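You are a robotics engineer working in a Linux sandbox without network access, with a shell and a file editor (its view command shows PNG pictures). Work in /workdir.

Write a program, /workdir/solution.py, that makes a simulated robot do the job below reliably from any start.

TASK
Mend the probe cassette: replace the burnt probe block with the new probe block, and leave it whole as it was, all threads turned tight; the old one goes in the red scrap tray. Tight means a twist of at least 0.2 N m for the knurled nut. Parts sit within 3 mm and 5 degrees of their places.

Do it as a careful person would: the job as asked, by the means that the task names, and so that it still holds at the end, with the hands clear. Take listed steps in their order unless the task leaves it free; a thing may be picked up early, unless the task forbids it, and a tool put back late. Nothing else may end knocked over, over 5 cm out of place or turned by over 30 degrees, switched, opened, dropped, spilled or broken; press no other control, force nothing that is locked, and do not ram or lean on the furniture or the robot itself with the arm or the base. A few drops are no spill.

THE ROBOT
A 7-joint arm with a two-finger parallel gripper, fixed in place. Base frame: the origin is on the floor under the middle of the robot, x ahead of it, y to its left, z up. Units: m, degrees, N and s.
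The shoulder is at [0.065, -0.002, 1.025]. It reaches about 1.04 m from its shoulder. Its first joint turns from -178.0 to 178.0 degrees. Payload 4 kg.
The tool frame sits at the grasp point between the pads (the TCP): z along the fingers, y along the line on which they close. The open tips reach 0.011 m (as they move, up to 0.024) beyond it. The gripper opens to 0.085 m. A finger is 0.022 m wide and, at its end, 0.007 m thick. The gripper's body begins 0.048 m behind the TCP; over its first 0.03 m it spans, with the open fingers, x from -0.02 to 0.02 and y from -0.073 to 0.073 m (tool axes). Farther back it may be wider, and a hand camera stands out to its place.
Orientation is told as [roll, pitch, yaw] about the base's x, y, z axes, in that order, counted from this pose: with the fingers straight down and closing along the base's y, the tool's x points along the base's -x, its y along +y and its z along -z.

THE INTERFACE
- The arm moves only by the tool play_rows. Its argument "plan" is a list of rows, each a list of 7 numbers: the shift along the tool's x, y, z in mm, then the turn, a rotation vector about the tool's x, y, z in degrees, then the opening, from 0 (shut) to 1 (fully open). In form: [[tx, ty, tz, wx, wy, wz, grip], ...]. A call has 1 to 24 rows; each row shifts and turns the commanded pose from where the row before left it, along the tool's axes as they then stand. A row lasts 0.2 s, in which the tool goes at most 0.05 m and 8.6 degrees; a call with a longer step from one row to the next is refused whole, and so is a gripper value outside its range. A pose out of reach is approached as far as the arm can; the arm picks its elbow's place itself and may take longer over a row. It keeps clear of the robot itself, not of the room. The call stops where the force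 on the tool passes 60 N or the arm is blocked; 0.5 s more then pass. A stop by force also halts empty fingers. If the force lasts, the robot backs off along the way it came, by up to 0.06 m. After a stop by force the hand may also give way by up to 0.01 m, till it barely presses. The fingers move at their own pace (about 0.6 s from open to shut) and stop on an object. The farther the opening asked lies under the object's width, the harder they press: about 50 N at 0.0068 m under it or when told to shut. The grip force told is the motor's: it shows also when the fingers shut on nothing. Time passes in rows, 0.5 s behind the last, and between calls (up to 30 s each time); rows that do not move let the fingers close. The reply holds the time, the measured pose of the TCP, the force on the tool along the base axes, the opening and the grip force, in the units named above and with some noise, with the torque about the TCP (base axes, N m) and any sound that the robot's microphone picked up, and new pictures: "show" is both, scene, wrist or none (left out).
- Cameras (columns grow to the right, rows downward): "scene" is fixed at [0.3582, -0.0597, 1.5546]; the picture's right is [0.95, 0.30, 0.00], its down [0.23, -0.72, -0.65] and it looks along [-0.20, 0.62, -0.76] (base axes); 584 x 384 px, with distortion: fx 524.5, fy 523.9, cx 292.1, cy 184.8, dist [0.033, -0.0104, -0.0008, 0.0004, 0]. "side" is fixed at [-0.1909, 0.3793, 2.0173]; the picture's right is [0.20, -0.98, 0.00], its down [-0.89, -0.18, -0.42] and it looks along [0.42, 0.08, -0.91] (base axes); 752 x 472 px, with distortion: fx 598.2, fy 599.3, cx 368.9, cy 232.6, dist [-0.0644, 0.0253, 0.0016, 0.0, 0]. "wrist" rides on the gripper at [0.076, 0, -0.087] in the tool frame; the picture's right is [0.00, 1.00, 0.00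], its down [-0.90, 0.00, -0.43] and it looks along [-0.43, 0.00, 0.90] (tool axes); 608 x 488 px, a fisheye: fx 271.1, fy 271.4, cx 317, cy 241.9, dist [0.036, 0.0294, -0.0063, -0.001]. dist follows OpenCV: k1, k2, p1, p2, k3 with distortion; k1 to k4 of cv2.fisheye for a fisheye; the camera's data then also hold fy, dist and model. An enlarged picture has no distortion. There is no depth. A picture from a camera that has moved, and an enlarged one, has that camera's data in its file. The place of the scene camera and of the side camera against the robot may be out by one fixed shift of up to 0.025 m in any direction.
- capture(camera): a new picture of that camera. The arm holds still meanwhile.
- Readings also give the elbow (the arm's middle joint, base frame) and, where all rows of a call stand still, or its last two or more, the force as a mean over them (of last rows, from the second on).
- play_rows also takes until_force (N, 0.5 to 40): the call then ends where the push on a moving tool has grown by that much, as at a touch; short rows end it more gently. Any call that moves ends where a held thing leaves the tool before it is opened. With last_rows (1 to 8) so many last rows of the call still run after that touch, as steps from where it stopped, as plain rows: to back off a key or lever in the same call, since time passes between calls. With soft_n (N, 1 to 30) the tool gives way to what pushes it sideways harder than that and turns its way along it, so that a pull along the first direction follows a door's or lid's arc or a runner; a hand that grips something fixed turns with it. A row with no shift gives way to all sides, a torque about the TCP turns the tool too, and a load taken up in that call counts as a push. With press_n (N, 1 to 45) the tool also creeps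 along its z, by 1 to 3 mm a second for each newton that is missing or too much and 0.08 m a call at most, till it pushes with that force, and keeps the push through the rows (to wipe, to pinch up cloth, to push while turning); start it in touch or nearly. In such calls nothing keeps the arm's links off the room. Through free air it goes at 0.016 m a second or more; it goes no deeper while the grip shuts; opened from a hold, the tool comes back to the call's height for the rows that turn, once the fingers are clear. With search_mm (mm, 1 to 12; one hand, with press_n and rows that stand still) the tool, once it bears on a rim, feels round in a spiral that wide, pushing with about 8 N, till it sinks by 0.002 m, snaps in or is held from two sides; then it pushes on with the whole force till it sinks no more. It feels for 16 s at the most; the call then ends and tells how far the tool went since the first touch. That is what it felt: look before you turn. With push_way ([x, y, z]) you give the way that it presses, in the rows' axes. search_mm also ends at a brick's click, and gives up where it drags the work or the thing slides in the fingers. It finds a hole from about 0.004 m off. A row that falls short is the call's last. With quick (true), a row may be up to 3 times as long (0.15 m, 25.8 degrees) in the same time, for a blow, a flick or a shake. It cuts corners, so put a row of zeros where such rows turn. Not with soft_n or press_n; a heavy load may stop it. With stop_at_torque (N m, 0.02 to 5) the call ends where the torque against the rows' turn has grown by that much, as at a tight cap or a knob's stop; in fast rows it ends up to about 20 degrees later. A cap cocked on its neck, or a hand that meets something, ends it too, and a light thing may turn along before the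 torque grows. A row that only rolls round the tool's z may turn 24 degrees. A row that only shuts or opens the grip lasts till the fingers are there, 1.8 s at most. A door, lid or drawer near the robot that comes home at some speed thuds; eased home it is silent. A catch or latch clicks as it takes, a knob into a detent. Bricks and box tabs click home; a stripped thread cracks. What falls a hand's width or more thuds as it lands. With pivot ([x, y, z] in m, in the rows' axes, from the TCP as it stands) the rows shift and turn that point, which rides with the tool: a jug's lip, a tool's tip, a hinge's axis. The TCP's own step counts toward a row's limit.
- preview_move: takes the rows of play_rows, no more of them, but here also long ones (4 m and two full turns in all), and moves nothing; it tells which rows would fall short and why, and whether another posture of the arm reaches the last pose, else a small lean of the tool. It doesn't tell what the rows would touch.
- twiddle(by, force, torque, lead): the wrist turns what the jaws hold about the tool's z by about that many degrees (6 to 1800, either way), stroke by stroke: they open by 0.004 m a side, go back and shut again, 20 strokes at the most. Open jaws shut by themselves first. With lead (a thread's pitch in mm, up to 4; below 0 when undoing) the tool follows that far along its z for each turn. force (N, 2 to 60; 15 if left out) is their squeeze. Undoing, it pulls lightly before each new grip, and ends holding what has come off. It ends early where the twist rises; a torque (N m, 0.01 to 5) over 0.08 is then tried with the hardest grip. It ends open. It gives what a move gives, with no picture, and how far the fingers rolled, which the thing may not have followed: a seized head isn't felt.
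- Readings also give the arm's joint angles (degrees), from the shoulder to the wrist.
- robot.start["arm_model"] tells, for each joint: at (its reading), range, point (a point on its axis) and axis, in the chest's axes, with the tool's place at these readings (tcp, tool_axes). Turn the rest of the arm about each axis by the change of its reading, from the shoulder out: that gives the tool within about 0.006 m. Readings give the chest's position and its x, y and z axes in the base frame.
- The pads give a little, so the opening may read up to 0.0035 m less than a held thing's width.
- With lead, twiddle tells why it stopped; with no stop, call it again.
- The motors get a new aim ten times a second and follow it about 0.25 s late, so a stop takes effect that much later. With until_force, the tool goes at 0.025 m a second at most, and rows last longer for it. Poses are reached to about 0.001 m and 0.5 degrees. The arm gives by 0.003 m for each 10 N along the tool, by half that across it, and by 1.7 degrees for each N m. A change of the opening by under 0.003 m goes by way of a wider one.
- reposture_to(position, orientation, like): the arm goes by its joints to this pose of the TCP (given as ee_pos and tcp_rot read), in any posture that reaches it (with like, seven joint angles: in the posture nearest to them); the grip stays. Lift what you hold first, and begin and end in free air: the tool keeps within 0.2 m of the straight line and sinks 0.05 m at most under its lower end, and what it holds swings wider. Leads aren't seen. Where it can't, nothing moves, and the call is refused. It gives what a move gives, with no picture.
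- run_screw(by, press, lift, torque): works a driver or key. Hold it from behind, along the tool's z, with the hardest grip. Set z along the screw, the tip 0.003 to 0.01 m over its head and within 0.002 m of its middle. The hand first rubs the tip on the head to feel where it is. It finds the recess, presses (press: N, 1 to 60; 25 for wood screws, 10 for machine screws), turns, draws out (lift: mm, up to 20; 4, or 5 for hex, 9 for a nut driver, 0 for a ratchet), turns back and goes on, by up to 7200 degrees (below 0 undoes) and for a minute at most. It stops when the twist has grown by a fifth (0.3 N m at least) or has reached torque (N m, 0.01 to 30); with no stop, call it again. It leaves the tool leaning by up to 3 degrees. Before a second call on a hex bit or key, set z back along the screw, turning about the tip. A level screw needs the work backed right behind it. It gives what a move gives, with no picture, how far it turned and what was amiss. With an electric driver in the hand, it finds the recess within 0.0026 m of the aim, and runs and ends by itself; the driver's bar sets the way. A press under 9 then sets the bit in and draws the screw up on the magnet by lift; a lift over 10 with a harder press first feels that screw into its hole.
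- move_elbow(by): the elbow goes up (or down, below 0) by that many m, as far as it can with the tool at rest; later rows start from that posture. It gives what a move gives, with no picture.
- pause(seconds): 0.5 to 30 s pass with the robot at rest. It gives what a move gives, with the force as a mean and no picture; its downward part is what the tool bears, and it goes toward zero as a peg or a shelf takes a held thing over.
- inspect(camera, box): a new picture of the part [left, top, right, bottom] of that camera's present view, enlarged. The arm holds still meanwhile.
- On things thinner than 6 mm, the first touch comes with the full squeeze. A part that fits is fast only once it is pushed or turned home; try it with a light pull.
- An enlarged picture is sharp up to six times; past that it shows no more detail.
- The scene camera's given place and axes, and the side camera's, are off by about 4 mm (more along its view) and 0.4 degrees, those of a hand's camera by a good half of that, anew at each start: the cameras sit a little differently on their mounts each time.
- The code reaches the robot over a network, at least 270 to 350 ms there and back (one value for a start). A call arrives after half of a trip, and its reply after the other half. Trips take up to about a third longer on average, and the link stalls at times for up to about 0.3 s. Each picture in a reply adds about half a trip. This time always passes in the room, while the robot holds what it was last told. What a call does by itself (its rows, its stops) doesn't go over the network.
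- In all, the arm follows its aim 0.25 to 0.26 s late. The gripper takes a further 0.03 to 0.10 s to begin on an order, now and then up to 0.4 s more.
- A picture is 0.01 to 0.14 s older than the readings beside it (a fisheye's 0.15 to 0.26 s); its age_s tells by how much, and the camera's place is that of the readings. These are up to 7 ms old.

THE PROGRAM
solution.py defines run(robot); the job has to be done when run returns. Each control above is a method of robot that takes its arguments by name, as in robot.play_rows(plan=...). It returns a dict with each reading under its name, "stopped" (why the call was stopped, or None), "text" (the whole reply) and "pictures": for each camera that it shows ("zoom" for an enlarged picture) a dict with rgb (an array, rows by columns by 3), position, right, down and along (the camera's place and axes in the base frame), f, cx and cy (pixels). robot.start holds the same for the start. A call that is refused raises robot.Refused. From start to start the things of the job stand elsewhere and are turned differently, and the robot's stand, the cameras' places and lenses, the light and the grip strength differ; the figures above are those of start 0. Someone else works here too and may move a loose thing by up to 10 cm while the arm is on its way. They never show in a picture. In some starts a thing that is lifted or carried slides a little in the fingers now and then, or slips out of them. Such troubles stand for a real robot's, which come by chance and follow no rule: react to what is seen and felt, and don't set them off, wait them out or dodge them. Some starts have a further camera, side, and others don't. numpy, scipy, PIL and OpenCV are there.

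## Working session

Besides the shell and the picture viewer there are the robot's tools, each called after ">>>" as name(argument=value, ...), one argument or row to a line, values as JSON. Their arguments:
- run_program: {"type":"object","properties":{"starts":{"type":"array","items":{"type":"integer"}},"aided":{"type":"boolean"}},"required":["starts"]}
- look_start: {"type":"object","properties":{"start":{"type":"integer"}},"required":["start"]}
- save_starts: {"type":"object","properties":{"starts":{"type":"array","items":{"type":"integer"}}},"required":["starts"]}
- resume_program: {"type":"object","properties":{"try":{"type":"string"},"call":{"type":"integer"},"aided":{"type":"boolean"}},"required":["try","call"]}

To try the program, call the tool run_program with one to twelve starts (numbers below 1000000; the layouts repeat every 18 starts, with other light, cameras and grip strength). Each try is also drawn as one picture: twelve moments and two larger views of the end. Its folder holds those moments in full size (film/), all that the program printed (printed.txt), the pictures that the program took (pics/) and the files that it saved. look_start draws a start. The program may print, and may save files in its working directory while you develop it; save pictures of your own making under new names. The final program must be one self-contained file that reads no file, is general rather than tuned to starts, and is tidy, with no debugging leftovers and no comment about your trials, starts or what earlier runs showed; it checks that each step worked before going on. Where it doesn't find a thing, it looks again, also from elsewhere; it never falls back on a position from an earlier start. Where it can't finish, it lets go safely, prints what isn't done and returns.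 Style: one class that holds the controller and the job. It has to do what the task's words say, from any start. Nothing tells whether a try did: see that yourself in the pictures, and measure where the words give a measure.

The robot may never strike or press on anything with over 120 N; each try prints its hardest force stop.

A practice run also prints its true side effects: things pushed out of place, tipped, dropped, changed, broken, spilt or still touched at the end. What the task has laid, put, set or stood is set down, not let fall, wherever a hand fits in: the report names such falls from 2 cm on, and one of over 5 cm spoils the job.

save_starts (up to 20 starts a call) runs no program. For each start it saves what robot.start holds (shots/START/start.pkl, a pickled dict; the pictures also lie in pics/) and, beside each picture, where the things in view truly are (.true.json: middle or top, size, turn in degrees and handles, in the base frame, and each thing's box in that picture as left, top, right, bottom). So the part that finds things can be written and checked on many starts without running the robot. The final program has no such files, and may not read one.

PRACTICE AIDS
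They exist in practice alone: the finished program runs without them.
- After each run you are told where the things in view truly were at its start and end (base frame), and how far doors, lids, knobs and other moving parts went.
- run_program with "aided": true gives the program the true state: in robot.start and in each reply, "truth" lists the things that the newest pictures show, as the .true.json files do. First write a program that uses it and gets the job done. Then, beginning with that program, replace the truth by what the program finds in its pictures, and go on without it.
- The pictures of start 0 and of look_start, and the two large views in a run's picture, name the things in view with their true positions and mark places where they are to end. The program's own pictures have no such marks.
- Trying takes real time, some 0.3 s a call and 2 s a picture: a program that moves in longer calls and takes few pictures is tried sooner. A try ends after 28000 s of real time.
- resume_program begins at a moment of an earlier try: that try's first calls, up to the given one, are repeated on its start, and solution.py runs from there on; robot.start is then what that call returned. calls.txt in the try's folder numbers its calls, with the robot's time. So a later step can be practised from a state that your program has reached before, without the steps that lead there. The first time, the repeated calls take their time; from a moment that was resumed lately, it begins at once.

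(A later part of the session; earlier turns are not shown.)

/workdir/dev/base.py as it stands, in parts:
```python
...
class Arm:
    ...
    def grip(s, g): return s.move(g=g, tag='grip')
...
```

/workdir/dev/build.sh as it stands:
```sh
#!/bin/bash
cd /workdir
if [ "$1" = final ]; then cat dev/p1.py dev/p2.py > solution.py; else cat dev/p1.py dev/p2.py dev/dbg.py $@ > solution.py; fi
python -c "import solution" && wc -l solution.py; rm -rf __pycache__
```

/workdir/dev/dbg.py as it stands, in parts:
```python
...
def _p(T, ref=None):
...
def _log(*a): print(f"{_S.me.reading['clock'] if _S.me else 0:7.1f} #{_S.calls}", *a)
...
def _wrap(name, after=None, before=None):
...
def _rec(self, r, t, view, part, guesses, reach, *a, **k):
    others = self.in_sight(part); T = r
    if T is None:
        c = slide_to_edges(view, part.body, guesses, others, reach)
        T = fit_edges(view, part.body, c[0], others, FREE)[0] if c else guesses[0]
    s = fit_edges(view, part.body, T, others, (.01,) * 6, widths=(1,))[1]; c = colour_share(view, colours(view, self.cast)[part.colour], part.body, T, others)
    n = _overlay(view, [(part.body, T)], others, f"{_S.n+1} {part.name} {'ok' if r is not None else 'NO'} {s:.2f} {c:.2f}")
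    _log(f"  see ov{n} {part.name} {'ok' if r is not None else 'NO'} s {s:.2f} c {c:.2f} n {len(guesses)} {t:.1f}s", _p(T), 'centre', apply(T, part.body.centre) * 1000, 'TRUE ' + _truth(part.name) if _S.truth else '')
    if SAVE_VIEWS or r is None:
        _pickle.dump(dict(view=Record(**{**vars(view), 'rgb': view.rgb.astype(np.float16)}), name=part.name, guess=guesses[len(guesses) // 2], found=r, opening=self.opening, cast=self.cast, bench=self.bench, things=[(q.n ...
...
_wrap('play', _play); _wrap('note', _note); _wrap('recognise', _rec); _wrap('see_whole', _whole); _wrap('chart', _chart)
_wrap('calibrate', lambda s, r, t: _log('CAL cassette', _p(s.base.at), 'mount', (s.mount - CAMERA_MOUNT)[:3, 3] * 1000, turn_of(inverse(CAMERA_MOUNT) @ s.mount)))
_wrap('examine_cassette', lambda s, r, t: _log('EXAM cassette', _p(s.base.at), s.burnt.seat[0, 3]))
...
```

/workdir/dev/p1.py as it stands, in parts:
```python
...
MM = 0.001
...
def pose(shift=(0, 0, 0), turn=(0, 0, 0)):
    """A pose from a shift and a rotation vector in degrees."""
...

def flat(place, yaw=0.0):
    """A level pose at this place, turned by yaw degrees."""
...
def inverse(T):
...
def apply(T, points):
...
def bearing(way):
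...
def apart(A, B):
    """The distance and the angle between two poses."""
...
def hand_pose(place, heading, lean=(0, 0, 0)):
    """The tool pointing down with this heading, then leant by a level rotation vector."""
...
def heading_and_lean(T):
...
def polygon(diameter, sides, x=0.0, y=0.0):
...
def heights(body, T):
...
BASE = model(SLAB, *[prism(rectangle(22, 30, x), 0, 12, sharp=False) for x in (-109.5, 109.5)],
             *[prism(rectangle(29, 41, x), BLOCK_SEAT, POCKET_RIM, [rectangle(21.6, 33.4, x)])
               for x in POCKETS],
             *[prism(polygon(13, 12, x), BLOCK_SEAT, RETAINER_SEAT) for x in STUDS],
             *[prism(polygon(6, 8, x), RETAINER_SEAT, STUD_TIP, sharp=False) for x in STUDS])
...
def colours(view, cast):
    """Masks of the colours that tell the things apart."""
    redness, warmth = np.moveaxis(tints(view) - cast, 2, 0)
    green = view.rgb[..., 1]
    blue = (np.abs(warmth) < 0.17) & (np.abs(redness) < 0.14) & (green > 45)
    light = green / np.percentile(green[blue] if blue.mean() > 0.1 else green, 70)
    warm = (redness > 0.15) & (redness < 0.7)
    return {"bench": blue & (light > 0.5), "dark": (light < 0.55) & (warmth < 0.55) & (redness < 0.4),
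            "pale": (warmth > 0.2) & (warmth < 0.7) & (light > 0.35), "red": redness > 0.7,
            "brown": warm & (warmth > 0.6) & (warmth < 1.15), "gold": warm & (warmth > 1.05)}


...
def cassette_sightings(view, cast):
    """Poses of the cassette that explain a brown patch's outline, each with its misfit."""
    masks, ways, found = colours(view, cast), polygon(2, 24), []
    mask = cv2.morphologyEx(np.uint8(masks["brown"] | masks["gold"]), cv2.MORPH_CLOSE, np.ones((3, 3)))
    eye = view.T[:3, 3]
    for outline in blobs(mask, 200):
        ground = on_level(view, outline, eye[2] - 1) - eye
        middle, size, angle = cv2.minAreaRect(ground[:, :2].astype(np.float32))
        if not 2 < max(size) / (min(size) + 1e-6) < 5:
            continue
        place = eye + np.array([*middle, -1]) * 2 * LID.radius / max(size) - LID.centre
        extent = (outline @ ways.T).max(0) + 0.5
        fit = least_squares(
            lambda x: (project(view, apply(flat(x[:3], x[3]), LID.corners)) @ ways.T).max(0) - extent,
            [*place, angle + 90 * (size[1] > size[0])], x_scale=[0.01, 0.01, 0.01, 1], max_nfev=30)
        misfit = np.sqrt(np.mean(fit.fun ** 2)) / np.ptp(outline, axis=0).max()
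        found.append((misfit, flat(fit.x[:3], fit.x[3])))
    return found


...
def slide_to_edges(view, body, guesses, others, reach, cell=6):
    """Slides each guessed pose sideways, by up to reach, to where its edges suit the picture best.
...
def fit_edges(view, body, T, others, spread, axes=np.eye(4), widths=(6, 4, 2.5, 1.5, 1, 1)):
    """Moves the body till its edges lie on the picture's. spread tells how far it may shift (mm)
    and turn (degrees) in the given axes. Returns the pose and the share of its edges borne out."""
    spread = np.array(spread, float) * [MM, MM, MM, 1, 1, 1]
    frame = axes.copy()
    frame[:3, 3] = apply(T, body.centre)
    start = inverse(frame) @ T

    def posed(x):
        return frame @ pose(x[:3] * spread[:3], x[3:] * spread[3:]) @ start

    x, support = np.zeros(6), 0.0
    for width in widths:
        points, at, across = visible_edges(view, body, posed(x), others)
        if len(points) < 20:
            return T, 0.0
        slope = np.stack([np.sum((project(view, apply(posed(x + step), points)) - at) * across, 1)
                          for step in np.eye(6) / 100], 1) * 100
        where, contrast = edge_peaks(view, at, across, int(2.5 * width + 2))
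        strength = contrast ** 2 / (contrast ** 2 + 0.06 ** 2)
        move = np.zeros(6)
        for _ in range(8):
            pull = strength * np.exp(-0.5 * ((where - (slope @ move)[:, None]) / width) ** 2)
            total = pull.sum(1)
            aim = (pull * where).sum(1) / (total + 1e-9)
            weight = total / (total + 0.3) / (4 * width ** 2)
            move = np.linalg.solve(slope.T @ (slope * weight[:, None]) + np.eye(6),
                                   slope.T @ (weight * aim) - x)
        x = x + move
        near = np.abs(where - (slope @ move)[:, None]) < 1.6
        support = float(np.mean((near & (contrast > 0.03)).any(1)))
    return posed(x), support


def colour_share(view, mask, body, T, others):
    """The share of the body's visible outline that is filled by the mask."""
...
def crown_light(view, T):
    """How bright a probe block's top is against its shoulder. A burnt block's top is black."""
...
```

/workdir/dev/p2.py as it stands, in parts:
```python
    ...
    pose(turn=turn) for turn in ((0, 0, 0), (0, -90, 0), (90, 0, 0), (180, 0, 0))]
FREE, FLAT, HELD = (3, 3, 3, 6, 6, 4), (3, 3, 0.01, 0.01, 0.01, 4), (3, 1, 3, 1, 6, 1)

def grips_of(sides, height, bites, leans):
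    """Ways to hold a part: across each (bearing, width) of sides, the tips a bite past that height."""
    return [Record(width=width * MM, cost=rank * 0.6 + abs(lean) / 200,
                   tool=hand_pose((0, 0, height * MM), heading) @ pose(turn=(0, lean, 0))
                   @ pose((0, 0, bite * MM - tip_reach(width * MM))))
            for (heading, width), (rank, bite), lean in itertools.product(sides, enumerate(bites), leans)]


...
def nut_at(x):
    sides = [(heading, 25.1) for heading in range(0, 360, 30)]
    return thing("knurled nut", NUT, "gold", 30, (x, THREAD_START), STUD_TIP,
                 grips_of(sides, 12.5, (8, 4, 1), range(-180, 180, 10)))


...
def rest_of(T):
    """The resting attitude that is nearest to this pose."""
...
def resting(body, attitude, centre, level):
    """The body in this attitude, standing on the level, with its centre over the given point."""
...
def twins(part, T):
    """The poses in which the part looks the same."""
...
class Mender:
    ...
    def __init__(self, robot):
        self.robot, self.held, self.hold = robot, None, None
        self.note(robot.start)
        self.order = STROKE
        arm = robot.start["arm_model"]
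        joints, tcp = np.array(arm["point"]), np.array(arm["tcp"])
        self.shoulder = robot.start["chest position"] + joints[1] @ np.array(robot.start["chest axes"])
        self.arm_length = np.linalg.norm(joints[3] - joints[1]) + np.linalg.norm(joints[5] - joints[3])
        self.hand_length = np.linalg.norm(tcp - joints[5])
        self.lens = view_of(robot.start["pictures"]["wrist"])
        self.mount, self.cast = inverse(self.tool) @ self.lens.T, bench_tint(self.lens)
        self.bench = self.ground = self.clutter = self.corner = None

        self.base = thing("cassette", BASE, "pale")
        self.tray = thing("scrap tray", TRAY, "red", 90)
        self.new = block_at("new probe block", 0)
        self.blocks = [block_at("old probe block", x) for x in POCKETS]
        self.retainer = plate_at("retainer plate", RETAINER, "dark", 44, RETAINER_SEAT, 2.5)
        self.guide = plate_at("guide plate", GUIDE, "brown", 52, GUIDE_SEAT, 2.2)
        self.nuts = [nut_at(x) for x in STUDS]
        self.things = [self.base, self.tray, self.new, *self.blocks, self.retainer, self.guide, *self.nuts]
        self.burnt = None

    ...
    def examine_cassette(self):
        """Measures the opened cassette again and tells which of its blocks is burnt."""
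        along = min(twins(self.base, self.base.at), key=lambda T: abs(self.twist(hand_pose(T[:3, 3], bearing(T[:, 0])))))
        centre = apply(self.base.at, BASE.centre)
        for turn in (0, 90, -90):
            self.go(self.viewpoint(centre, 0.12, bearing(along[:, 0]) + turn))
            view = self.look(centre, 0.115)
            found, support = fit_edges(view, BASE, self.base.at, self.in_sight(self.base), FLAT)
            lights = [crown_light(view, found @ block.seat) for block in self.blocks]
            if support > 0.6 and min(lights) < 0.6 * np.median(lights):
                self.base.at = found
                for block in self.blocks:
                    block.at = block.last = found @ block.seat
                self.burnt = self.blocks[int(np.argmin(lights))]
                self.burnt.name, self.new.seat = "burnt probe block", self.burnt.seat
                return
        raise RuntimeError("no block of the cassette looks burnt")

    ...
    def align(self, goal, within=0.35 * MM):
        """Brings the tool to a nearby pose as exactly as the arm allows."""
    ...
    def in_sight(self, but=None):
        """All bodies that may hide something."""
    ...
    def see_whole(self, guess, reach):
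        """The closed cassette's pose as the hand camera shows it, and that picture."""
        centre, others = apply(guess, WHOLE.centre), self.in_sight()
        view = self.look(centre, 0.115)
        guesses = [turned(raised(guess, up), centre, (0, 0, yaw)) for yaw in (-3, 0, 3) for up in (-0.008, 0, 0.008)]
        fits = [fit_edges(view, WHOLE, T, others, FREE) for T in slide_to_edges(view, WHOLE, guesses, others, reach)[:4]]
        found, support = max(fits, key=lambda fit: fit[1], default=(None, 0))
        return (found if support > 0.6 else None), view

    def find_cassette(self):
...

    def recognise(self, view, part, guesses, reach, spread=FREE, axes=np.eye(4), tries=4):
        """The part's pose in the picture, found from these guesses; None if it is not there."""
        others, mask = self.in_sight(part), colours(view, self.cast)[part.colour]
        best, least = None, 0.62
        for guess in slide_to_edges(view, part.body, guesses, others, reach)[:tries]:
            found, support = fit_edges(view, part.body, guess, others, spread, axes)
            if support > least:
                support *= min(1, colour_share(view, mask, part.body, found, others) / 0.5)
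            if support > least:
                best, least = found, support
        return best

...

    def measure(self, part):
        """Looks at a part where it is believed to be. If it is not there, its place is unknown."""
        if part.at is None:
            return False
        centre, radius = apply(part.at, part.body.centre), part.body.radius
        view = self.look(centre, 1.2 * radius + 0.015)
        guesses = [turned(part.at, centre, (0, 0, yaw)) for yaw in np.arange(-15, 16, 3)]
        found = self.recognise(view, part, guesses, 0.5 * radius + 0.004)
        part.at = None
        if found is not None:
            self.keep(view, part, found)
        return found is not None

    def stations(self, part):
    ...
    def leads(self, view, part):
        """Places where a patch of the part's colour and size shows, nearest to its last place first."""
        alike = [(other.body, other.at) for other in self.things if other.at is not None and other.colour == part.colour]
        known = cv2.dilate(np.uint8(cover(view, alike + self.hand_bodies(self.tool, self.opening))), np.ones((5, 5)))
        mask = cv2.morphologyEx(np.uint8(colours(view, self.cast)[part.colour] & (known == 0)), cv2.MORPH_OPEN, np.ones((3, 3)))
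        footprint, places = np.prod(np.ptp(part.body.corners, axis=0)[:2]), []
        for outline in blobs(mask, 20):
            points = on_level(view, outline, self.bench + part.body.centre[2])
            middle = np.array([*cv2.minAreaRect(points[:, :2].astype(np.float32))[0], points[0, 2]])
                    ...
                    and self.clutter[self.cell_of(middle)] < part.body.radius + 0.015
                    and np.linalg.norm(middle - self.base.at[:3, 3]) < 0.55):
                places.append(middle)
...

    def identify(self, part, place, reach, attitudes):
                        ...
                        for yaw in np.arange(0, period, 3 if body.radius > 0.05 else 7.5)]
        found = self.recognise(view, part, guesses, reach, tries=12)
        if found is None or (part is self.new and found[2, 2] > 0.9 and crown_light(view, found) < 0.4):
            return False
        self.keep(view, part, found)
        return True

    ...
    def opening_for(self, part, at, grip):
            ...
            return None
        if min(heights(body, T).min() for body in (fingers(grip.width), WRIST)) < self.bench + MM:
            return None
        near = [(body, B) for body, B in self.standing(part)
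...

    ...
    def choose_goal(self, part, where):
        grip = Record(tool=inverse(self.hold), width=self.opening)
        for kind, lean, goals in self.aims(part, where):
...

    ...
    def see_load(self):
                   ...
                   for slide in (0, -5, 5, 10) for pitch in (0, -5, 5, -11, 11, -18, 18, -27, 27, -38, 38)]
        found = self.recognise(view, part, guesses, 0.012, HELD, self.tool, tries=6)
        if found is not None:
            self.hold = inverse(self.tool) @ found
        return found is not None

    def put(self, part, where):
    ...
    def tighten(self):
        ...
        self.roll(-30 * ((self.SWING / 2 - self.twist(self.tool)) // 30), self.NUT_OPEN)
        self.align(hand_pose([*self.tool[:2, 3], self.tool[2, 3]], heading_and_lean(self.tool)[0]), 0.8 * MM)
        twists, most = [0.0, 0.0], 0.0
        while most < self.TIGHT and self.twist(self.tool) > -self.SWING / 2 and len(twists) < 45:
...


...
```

View /tmp/m.png

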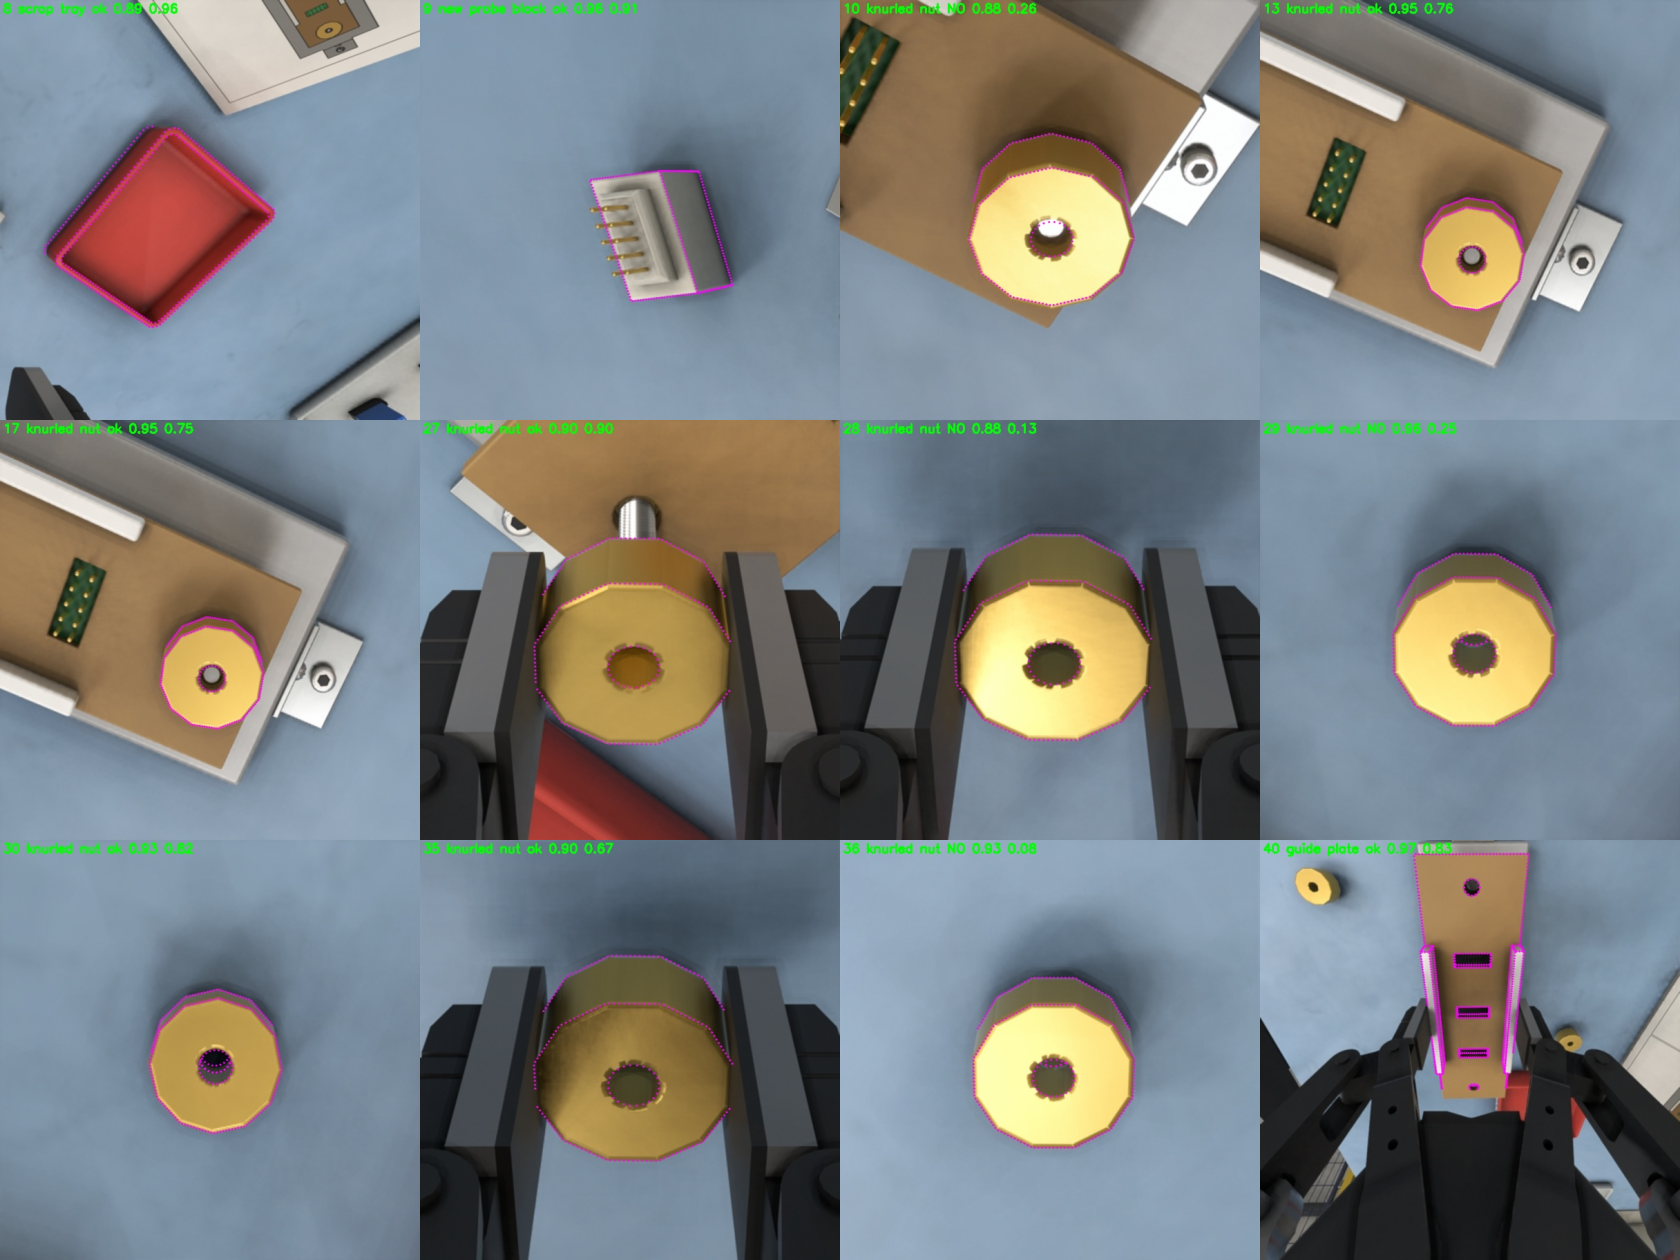

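```bash
cd /workdir/runs/011_start8 && grep "stroke\|align left" printed.txt | cut -c1-200 | head -40; sed -n 72,100p calls.txt | cut -c1-260; cat ../../dev/base.py | head -80
```

```text
  119.5 #79    align left [-0.33  0.15 -0.45] 0.21
  125.2 #81   stroke [-0.07  0.15  0.85] F [-1.6, 1.4, -2.7] w 0.0254 43.6 J [-10.7, 53.3, -59.4, 99.3, 53.1, 59.9, 66.2]
  134.1 #83   stroke [0.03 0.05 0.79] F [-0.4, 0.0, -2.8] w 0.0251 19.7 J [-12.7, 56.7, -65.1, 99.1, 57.6, 64.1, 63.0]
  143.0 #85   stroke [-0.17  0.15  0.92] F [-0.3, -0.5, -3.9] w 0.0252 19.5 J [-11.1, 53.8, -60.3, 99.1, 53.4, 60.7, 66.1]
  152.9 #88   stroke [-0.17  0.25  1.05] F [0.9, 1.6, -0.3] w 0.0251 19.8 J [-12.1, 55.4, -63.1, 99.0, 55.8, 62.8, 64.5]
  162.9 #91   stroke [0.03 0.25 1.09] F [-1.5, 1.0, 0.7] w 0.0251 19.6 J [-11.5, 54.3, -61.5, 99.0, 54.4, 61.6, 65.3]
  172.9 #94   stroke [-0.17  0.25  0.62] F [-2.3, -0.7, -0.2] w 0.025 20.2 J [-13.0, 57.0, -65.9, 99.0, 57.8, 64.8, 62.6]
  183.0 #97   stroke [-0.07 -0.05  0.55] F [-0.6, 0.1, -1.8] w 0.0252 19.9 J [-11.6, 54.3, -61.6, 99.0, 54.2, 61.7, 65.7]
  191.6 #102    align left [-0.83 -0.05  0.21] 0.26
  196.1 #103   stroke [ 0.43 -0.25  0.49] F [0.1, -1.6, 0.4] w 0.0252 20.4 J [-13.3, 57.6, -67.1, 98.9, 58.8, 66.0, 62.0]
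  206.7 #106   stroke [0.03 0.05 0.82] F [-0.8, 0.6, -0.2] w 0.0251 19.9 J [-12.1, 54.9, -63.1, 98.9, 55.3, 62.9, 64.4]
  218.4 #110   stroke [ 0.23 -0.05  1.15] F [0.5, 0.9, -1.2] w 0.0253 19.6 J [-13.7, 57.8, -67.8, 98.6, 58.5, 66.5, 62.8]
  227.3 #112   stroke [ 0.23 -0.35  1.19] F [0.1, 1.4, 0.3] w 0.0251 44.8 J [-12.7, 55.8, -64.8, 98.7, 56.1, 64.2, 64.2]
  283.1 #148    align left [0.5  0.45 0.29] 0.24
  290.7 #151   stroke [-0.1   0.05  1.41] F [0.6, 3.9, -4.7] w 0.0253 43.4 J [5.9, 66.8, -71.6, 82.3, 63.9, 76.3, 84.0]
  300.3 #153   stroke [-0.2  -0.05  1.45] F [-0.3, 0.8, -2.9] w 0.0254 20.2 J [8.1, 61.5, -62.3, 82.2, 55.7, 70.0, 88.3]
  310.5 #156   stroke [0.2  0.15 0.18] F [-2.8, 2.0, -2.1] w 0.0251 19.8 J [9.3, 59.3, -57.8, 82.2, 51.7, 67.2, 91.0]
  321.7 #160   stroke [ 0.   -0.05  0.61] F [-0.3, 0.0, 0.7] w 0.0248 19.6 J [7.7, 62.1, -63.6, 82.3, 57.0, 70.8, 87.5]
  330.4 #165    align left [ 0.8  -0.25  0.55] 0.39
  335.1 #166   stroke [0.3  0.05 0.35] F [0.8, 0.1, -1.7] w 0.0255 20.2 J [9.6, 59.0, -57.6, 82.2, 51.7, 67.3, 90.5]
  344.4 #168   stroke [ 0.   -0.15  0.58] F [-0.5, 0.8, 0.0] w 0.0253 19.9 J [9.5, 59.0, -57.6, 82.1, 51.5, 67.4, 90.8]
  354.8 #171   stroke [-0.1   0.15  0.71] F [0.8, -1.8, -2.9] w 0.0252 20.3 J [9.6, 58.9, -57.6, 82.1, 51.6, 67.4, 90.8]
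  366.4 #175   stroke [-1.    0.15  0.35] F [-0.7, 1.0, -1.7] w 0.0252 20.3 J [8.1, 61.2, -62.2, 81.9, 55.2, 70.3, 88.8]
  375.1 #180    align left [ 0.8   0.35 -0.18] 0.42
  379.8 #181   stroke [ 0.1  -0.05  0.38] F [2.0, 1.7, -2.9] w 0.0252 20.2 J [9.1, 59.3, -58.9, 82.2, 52.6, 68.1, 90.3]
  389.2 #183   stroke [-0.1  -0.25  0.61] F [-0.5, 2.1, 0.1] w 0.0252 19.6 J [8.7, 59.9, -59.9, 81.8, 52.9, 69.0, 89.7]
  400.3 #187   stroke [0.4  0.25 0.95] F [1.2, -1.6, -0.2] w 0.0254 20.2 J [8.8, 59.8, -60.1, 82.0, 53.5, 69.0, 89.6]
  409.4 #189   stroke [0.2  0.15 1.48] F [-0.8, -0.2, -0.7] w 0.0251 46.2 J [7.7, 61.5, -63.4, 81.7, 55.7, 71.1, 88.6]
  451.7 #217    align left [0.14 0.78 0.67] 0.24
72 106.8 s inspect
73 111.6 s play_rows
74 113.4 s play_rows
75 115.4 s play_rows
76 116.4 s play_rows
77 117.4 s play_rows
78 118.5 s play_rows
79 119.5 s play_rows
80 120.9 s play_rows
81 125.2 s play_rows
82 129.7 s play_rows
83 134.1 s play_rows
84 138.6 s play_rows
85 143.0 s play_rows
86 147.5 s play_rows
87 148.5 s play_rows
88 152.9 s play_rows
89 157.4 s play_rows
90 158.5 s play_rows
91 162.9 s play_rows
92 167.4 s play_rows
93 168.5 s play_rows
94 172.9 s play_rows
95 177.3 s play_rows
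96 178.4 s play_rows
97 183.0 s play_rows
98 187.5 s play_rows
99 188.6 s play_rows
100 189.6 s play_rows
import numpy as np, cv2, pickle
from scipy.spatial.transform import Rotation as Rot
R0 = np.diag([-1.0, 1.0, -1.0])
def rpy2R(r): return Rot.from_euler('xyz', r, degrees=True).as_matrix() @ R0
def Rdown(yaw, pitch=0, roll=0): return rpy2R([roll, pitch, yaw])
class Arm:
    def __init__(s, robot):
        s.r = robot; s.last = robot.start
        s.p = np.array(robot.start['ee_pos']); s.R = rpy2R(robot.start['tcp_rot']); s.g = 1.0
        s.n = 0
    def note(s, rep, tag=''):
        s.last = rep
        print(tag, 't', rep['clock'], 'p', rep['ee_pos'], 'rot', rep['tcp_rot'], 'F', rep['force'], 'T', rep['ft_torque'], 'w', rep['gripper_width'], rep['grip_force'], 'J', rep['joint angles'], 'stop', rep['stopped'])
        extra = [l for l in rep['text'].split('\n') if l.split(':')[0] not in ('clock','ee_pos','tcp_rot','force','ft_torque','gripper_width','grip_force','joint angles','elbow','chest position','chest axes')]
        if extra: print('    ', extra)
        return rep
    def sync(s):
        s.p = np.array(s.last['ee_pos']); s.R = rpy2R(s.last['tcp_rot'])
    def move(s, p=None, R=None, g=None, step=0.04, rstep=8, tag='move', tail=0, **kw):
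        p = s.p if p is None else np.array(p, float); R = s.R if R is None else R
        g = s.g if g is None else g
        rv = Rot.from_matrix(s.R.T @ R).as_rotvec()
        n = int(max(1, np.ceil(np.linalg.norm(p - s.p) / step), np.ceil(np.degrees(np.linalg.norm(rv)) / rstep)))
        rows = []; Rc = s.R.copy(); d = (p - s.p) / n
        for i in range(n):
            rows.append([*(Rc.T @ d * 1000), *np.degrees(rv / n), g]); Rc = Rc @ Rot.from_rotvec(rv / n).as_matrix()
        rows += [[0, 0, 0, 0, 0, 0, g]] * tail
        s.g = g
        for i in range(0, len(rows), 24):
            rep = s.note(s.r.play_rows(plan=[[float(v) for v in r] for r in rows[i:i + 24]], **kw), tag)
            if rep['stopped']:
                s.sync(); return rep
        s.p, s.R = p, R
        return rep
    def grip(s, g): return s.move(g=g, tag='grip')
    def save(s, rep, name):
        pickle.dump(rep, open(f'{name}.pkl', 'wb'))
        return rep
    def cap(s, name, cam='wrist'): return s.save(s.r.capture(camera=cam), name)
    def zoom(s, name, box, cam='wrist'): return s.save(s.r.inspect(camera=cam, box=[int(b) for b in box]), name)
def project(pic, P):
    P = np.atleast_2d(P) - pic['position']
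    x, y, z = P @ pic['right'], P @ pic['down'], P @ pic['along']
    m = pic.get('model'); d = pic.get('dist')
    if m == 'fisheye':
        r = np.hypot(x, y) + 1e-12; t = np.arctan2(r, z)
        td = t * (1 + d[0] * t**2 + d[1] * t**4 + d[2] * t**6 + d[3] * t**8)
        u, v = td * x / r, td * y / r
    else:
        u, v = x / z, y / z
        if d is not None:
            r2 = u * u + v * v; k = 1 + d[0] * r2 + d[1] * r2**2 + d[4] * r2**3
            u, v = u * k + 2 * d[2] * u * v + d[3] * (r2 + 2 * u * u), v * k + d[2] * (r2 + 2 * v * v) + 2 * d[3] * u * v
    return np.stack([pic['f'] * u + pic['cx'], pic.get('fy', pic['f']) * v + pic['cy']], -1)
def truth(rep, name): return [t for t in rep['truth'] if t['name'] == name]
def settle(a, p, R, tol=0.0003, n=4, tag='fix'):
    p = np.array(p, float)
    for i in range(n):
        e = p - np.array(a.last['ee_pos']); dR = R @ rpy2R(a.last['tcp_rot']).T
        ang = np.degrees(np.linalg.norm(Rot.from_matrix(dR).as_rotvec()))
        print('   err', np.round(e * 1000, 1), round(ang, 2))
        if np.linalg.norm(e) < tol and ang < 0.2: break
        a.move(a.p + e, dR @ a.R, tag=tag)
def fix(a, p, R, tol=0.0004, n=4):
    p = np.array(p, float)
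    a.move(p, R)
    for i in range(n):
        e = p - np.array(a.last['ee_pos'])
        if np.linalg.norm(e) < tol: break
        a.move(a.p + e * 0.7, tag='fix')
def roll(a, deg, dz, g, pre=1, post=1, tag='roll', **kw):
    n = int(np.ceil(abs(deg) / 24))
    rows = [[0, 0, 0, 0, 0, 0, g]] * pre + [[0, 0, dz / n, 0, 0, deg / n, g]] * n + [[0, 0, 0, 0, 0, 0, g]] * post
    rep = a.note(a.r.play_rows(plan=rows, **kw), tag)
    a.g = g
    if rep['stopped']: a.sync()
    else:
        a.p = a.p + a.R[:, 2] * dz / 1000; a.R = a.R @ Rot.from_rotvec([0, 0, np.radians(deg)]).as_matrix()
    return rep
def shot(a, name, P, half=0.1):
```

```bash
cd /workdir/dev && python - <<'E'
import re
p1 = open('p1.py').read(); p2 = open('p2.py').read()
def rep(s, a, b):
    assert s.count(a) == 1, (s.count(a), a)
    return s.replace(a, b)
p1 = rep(p1, '''            "brown": warm & (warmth > 0.6) & (warmth < 1.15), "gold": warm & (warmth > 1.05)}''',
'''            "warm": (redness > 0.15) & (redness < 0.7) & (warmth > 0.6)}''')
p1 = rep(p1, '''    warm = (redness > 0.15) & (redness < 0.7)
''', '')
p1 = rep(p1, '''    masks, ways, found = colours(view, cast), polygon(2, 24), []
    mask = cv2.morphologyEx(np.uint8(masks["brown"] | masks["gold"]), cv2.MORPH_CLOSE, np.ones((3, 3)))
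    eye = view.T[:3, 3]
''', '''    eye, ways, found = view.T[:3, 3], polygon(2, 24), []
    mask = cv2.morphologyEx(np.uint8(colours(view, cast)["warm"]), cv2.MORPH_CLOSE, np.ones((3, 3)))
''')
p1 = rep(p1, '''    and turn (degrees) in the given axes. Returns the pose and the share of its edges borne out."""''',
'''    and turn (degrees) in the given axes. Gives the pose (at), the share of its visible edges that
    the picture bears out (support), and a merit, which also grows with their length."""''')
p1 = rep(p1, '''            return T, 0.0
''', '''            return Record(at=T, support=0.0, merit=0.0)
''')
p1 = rep(p1, '''    return posed(x), support
''', '''    return Record(at=posed(x), support=support, merit=(support - 0.5) * len(points) ** 0.5)
''')
p2 = rep(p2, 'NUT, "gold"', 'NUT, "warm"'); p2 = rep(p2, 'GUIDE, "brown"', 'GUIDE, "warm"')
p2 = rep(p2, '''            found, support = fit_edges(view, BASE, self.base.at, self.in_sight(self.base), FLAT)
            lights = [crown_light(view, found @ block.seat) for block in self.blocks]
            if support > 0.6 and min(lights) < 0.6 * np.median(lights):
                self.base.at = found
                for block in self.blocks:
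                    block.at = block.last = found @ block.seat
''', '''            fit = fit_edges(view, BASE, self.base.at, self.in_sight(self.base), FLAT)
            lights = [crown_light(view, fit.at @ block.seat) for block in self.blocks]
            if fit.support > 0.6 and min(lights) < 0.6 * np.median(lights):
                self.base.at = fit.at
                for block in self.blocks:
                    block.at = block.last = fit.at @ block.seat
''')
p2 = rep(p2, '''        found, support = max(fits, key=lambda fit: fit[1], default=(None, 0))
        return (found if support > 0.6 else None), view
''', '''        best = max((fit for fit in fits if fit.support > 0.6), key=lambda fit: fit.support, default=None)
        return best and best.at, view
''')
a = p2.index('    def recognise('); b = p2.index('    def measure(')
p2 = p2[:a] + '''    def leeway(self, view, T):
        """How far a pose that was found in one picture may be out along the line of sight."""
        return MM + 0.018 * np.linalg.norm(T[:3, 3] - view.T[:3, 3])

    def recognise(self, view, part, guesses, reach, spread=FREE, axes=np.eye(4), tries=4):
        """The part's fit to the picture, found from these guesses; None if it is not there."""
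        others, mask = self.in_sight(part), colours(view, self.cast)[part.colour]
        fits = [fit_edges(view, part.body, guess, others, spread, axes)
                for guess in slide_to_edges(view, part.body, guesses, others, reach)[:tries]]
        for fit in sorted(fits, key=lambda fit: -fit.merit):
            if (fit.support > 0.62 and heights(part.body, fit.at).min() > self.bench - self.leeway(view, fit.at)
                    and fit.support > 0.82 - 0.4 * colour_share(view, mask, part.body, fit.at, others)):
                return fit
        return None

    def keep(self, view, part, fit):
        """Notes where a part was seen: exactly level, and on the bench, if that suits the picture too."""
        body, found = part.body, fit.at
        if abs(found[2, 2]) < 0.7:
            found = max(twins(part, found), key=lambda T: T[2, :2].max())
        elif part.last is not None:
            found = min(twins(part, found), key=lambda T: apart(T, part.last)[1])
        rest, centre = rest_of(found), apply(found, body.centre)
        attitude = flat((0, 0, 0), bearing((found @ inverse(rest))[:, 0])) @ rest
        level, spread = pose(centre - apply(attitude, body.centre)) @ attitude, LEVEL
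        if abs(heights(body, level).min() - self.bench) < self.leeway(view, level):
            level, spread = resting(body, attitude, centre, self.bench), FLAT
        if apart(level, found)[1] < 8:
            exact = fit_edges(view, body, level, self.in_sight(part), spread, widths=(4, 2.5, 1.5, 1))
            found = exact.at if exact.support > fit.support - 0.1 else found
        part.at = part.last = found

''' + p2[b:]
p2 = rep(p2, 'FREE, FLAT, HELD = (3, 3, 3, 6, 6, 4), (3, 3, 0.01, 0.01, 0.01, 4), (3, 1, 3, 1, 6, 1)',
 'FREE, HELD = (3, 3, 3, 6, 6, 4), (3, 1, 3, 1, 6, 1)\nLEVEL, FLAT = (3, 3, 3, 0.01, 0.01, 4), (3, 3, 0.01, 0.01, 0.01, 4)')
p2 = rep(p2, '''        found = self.recognise(view, part, guesses, 0.5 * radius + 0.004)
        part.at = None
        if found is not None:
            self.keep(view, part, found)
        return found is not None
''', '''        fit, part.at = self.recognise(view, part, guesses, 0.5 * radius + 0.004), None
        if fit:
            self.keep(view, part, fit)
        return bool(fit)
''')
p2 = rep(p2, '''        found = self.recognise(view, part, guesses, reach, tries=12)
        if found is None or (part is self.new and found[2, 2] > 0.9 and crown_light(view, found) < 0.4):
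            return False
        self.keep(view, part, found)
''', '''        fit = self.recognise(view, part, guesses, reach, tries=12)
        if not fit or (part is self.new and fit.at[2, 2] > 0.9 and crown_light(view, fit.at) < 0.4):
            return False
        self.keep(view, part, fit)
''')
p2 = rep(p2, '''        found = self.recognise(view, part, guesses, 0.012, HELD, self.tool, tries=6)
        if found is not None:
            self.hold = inverse(self.tool) @ found
        return found is not None
''', '''        fit = self.recognise(view, part, guesses, 0.012, HELD, self.tool, tries=6)
        if fit:
            self.hold = inverse(self.tool) @ fit.at
        return bool(fit)
''')
p2 = rep(p2, '''                    and np.linalg.norm(middle - self.base.at[:3, 3]) < 0.55):''',
'''                    and np.linalg.norm(middle - view.T[:3, 3]) < 1.7 * (view.T[2, 3] - self.bench)):''')
p2 = rep(p2, '''    return [Record(width=width * MM, cost=rank * 0.6 + abs(lean) / 200,''', '''    return [Record(width=width * MM, cost=rank * 0.6 + abs(lean) / 200, floor=MM,''')
p2 = rep(p2, '< self.bench + MM:\n            return None', '< self.bench + grip.floor:\n            return None')
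p2 = rep(p2, 'grip = Record(tool=inverse(self.hold), width=self.opening)', 'grip = Record(tool=inverse(self.hold), width=self.opening, floor=-2 * MM)')
p2 = rep(p2, '''        self.align(hand_pose([*self.tool[:2, 3], self.tool[2, 3]], heading_and_lean(self.tool)[0]), 0.8 * MM)
''', '')
open('p1.py', 'w').write(p1); open('p2.py', 'w').write(p2)
d = open('dbg.py').read()
d = rep(d, "others = self.in_sight(part); T = r\n", "others = self.in_sight(part); T = r and r.at\n")
d = rep(d, "FREE)[0] if c", "FREE).at if c")
d = d.replace("widths=(1,))[1]", "widths=(1,)).support")
d = rep(d, "_wrap('calibrate'", "_wrap('keep', lambda s, r, t, v, p, f: _log('     kept', _p(p.at), 'centre', apply(p.at, p.body.centre) * 1000))\n_wrap('calibrate'")
open('dbg.py', 'w').write(d)
E
./build.sh
```

```text
1385 solution.py
```

>>> run_program(
  starts=[8],
  aided=true,
)

```text
start 8: the program ran to its end; ended at 966 s after 503 calls; force stops 0; side effects: none; picture: runs/012_start8/film.png
truly, at the start (base frame, m): probe block middle [0.488, 0.296, 0.775], turned -90.0 degrees; probe block middle [0.488, 0.224, 0.775], turned -90.0 degrees; new probe block middle [0.443, 0.413, 0.761], turned -52.0 degrees; retainer plate middle [0.488, 0.26, 0.782], turned -90.0 degrees; guide plate middle [0.488, 0.26, 0.793], turned -90.0 degrees; knurled nut middle [0.488, 0.334, 0.799], turned -90.0 degrees; knurled nut middle [0.488, 0.186, 0.799], turned -90.0 degrees; burnt probe block middle [0.488, 0.26, 0.775], turned -90.0 degrees; red scrap tray top [0.578, 0.05, 0.744], turned -90.0 degrees
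truly, at the end (base frame, m): probe block middle [0.488, 0.296, 0.775], turned -90.0 degrees; probe block middle [0.488, 0.224, 0.775], turned -90.0 degrees; new probe block middle [0.488, 0.26, 0.775], turned -90.0 degrees; retainer plate middle [0.488, 0.26, 0.782], turned -90.0 degrees; guide plate middle [0.489, 0.26, 0.793], turned -90.0 degrees; knurled nut middle [0.488, 0.334, 0.799], turned -24.0 degrees; knurled nut middle [0.488, 0.186, 0.799], turned 8.0 degrees; burnt probe block middle [0.579, 0.05, 0.765], turned -180.0 degrees; red scrap tray top [0.578, 0.05, 0.744], turned -90.0 degrees; scrap tray middle [0.578, 0.05, 0.752], turned -90.0 degrees; leaflet middle [0.79, 0.266, 0.873], turned -97.0 degrees
02 w 0.0252 20.1  
  899.3 #471    play 11 {'stop_at_torque': 0.12} tcp [487.9 334.  819.4] F [-2.4, -1.6, -1.1] Tz 0.0 w 0.0252 20.2  
  909.6 #474    play 11 {'stop_at_torque': 0.12} tcp [487.9 333.8 818.8] F [-1.2, -5.0, 0.1] Tz -0.02 w 0.0252 19.8  
  919.8 #476    play 11 {'stop_at_torque': 0.12} tcp [487.8 334.  818.1] F [-1.9, -3.3, 0.1] Tz 0.0 w 0.0253 19.3  
  929.9 #478    play 11 {'stop_at_torque': 0.12} tcp [488.  333.4 817.7] F [-2.4, -5.3, 2.7] Tz 0.03 w 0.0248 19.5  
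  938.7 #482    play 11 {'stop_at_torque': 0.12} tcp [488.3 334.1 818.1] F [0.3, -1.3, 0.4] Tz -0.14 w 0.025 24.7 STOP stopped in row 3: the torque grew by the amount asked; the commanded pose is now the measured one 
  942.5 #484   tight 8 0.12 0.0252 51.4
  943.8 #485   tight 8 0.26 0.0252 51.9
  945.0 #486   tight 8 0.42 0.0252 51.6
  946.2 #487   tight 3 0.34 0.0252 51.4
  947.6 #488   tight 3 0.25 0.0252 51.8
  948.8 #489   tight 3 0.4 0.0257 51.8
  950.0 #490   tight 3 0.39 0.0257 51.9
nut turned to 0.39 N m
  956.0 #495   see ov53 knurled nut ok s 0.87 c 0.98 n 11 0.2s [488.4 333.6 788.4] yaw -68.9 tilt 2.4 centre [488.16 333.27 797.37] TRUE [488. 334. 799.] -24.0 0 | [488. 186. 799.] 8.0 0
  956.0 #495      kept [488.4 333.6 788.4] yaw -68.9 tilt 2.4 centre [488.16 333.27 797.37]
  956.0 #496   see ov54 knurled nut ok s 0.89 c 0.98 n 11 0.1s [488.4 333.6 788.3] yaw -68.6 tilt 2.4 centre [488.17 333.24 797.28] TRUE [488. 334. 799.] -24.0 0 | [488. 186. 799.] 8.0 0
  956.0 #496      kept [488.4 333.6 788.3] yaw -68.6 tilt 2.4 centre [488.17 333.24 797.28]
done: tighten the second nut
  960.8 #499   see ov55 guide plate ok s 0.97 c 0.81 n 11 0.4s [488.6 259.7 785.2] yaw 90.0 tilt 0.4 centre [488.58 259.7  792.15] TRUE [489. 260. 793.] -90.0 0
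  960.8 #499      kept [488.6 259.7 785.2] yaw 90.0 tilt 0.0 centre [488.59 259.67 792.18]
  960.8 #500   see ov56 knurled nut ok s 0.91 c 0.99 n 11 0.2s [487.9 185.9 790.6] yaw -67.3 tilt 0.3 centre [487.93 185.86 799.57] TRUE [488. 334. 799.] -24.0 0 | [488. 186. 799.] 8.0 0
  960.8 #500      kept [488.0 185.8 790.5] yaw -67.3 tilt 0.0 centre [487.95 185.83 799.54]
  960.8 #501   see ov57 knurled nut ok s 0.92 c 0.96 n 11 0.2s [488.3 334.1 785.4] yaw -69.5 tilt 2.3 centre [488.   334.29 794.38] TRUE [488. 334. 799.] -24.0 0 | [488. 186. 799.] 8.0 0
  960.8 #501      kept [488.3 334.1 785.4] yaw -69.5 tilt 2.3 centre [488.   334.29 794.38]
Stopped: the cassette does not look whole. Not done: check the whole.
  965.4 #503 END real 605
```

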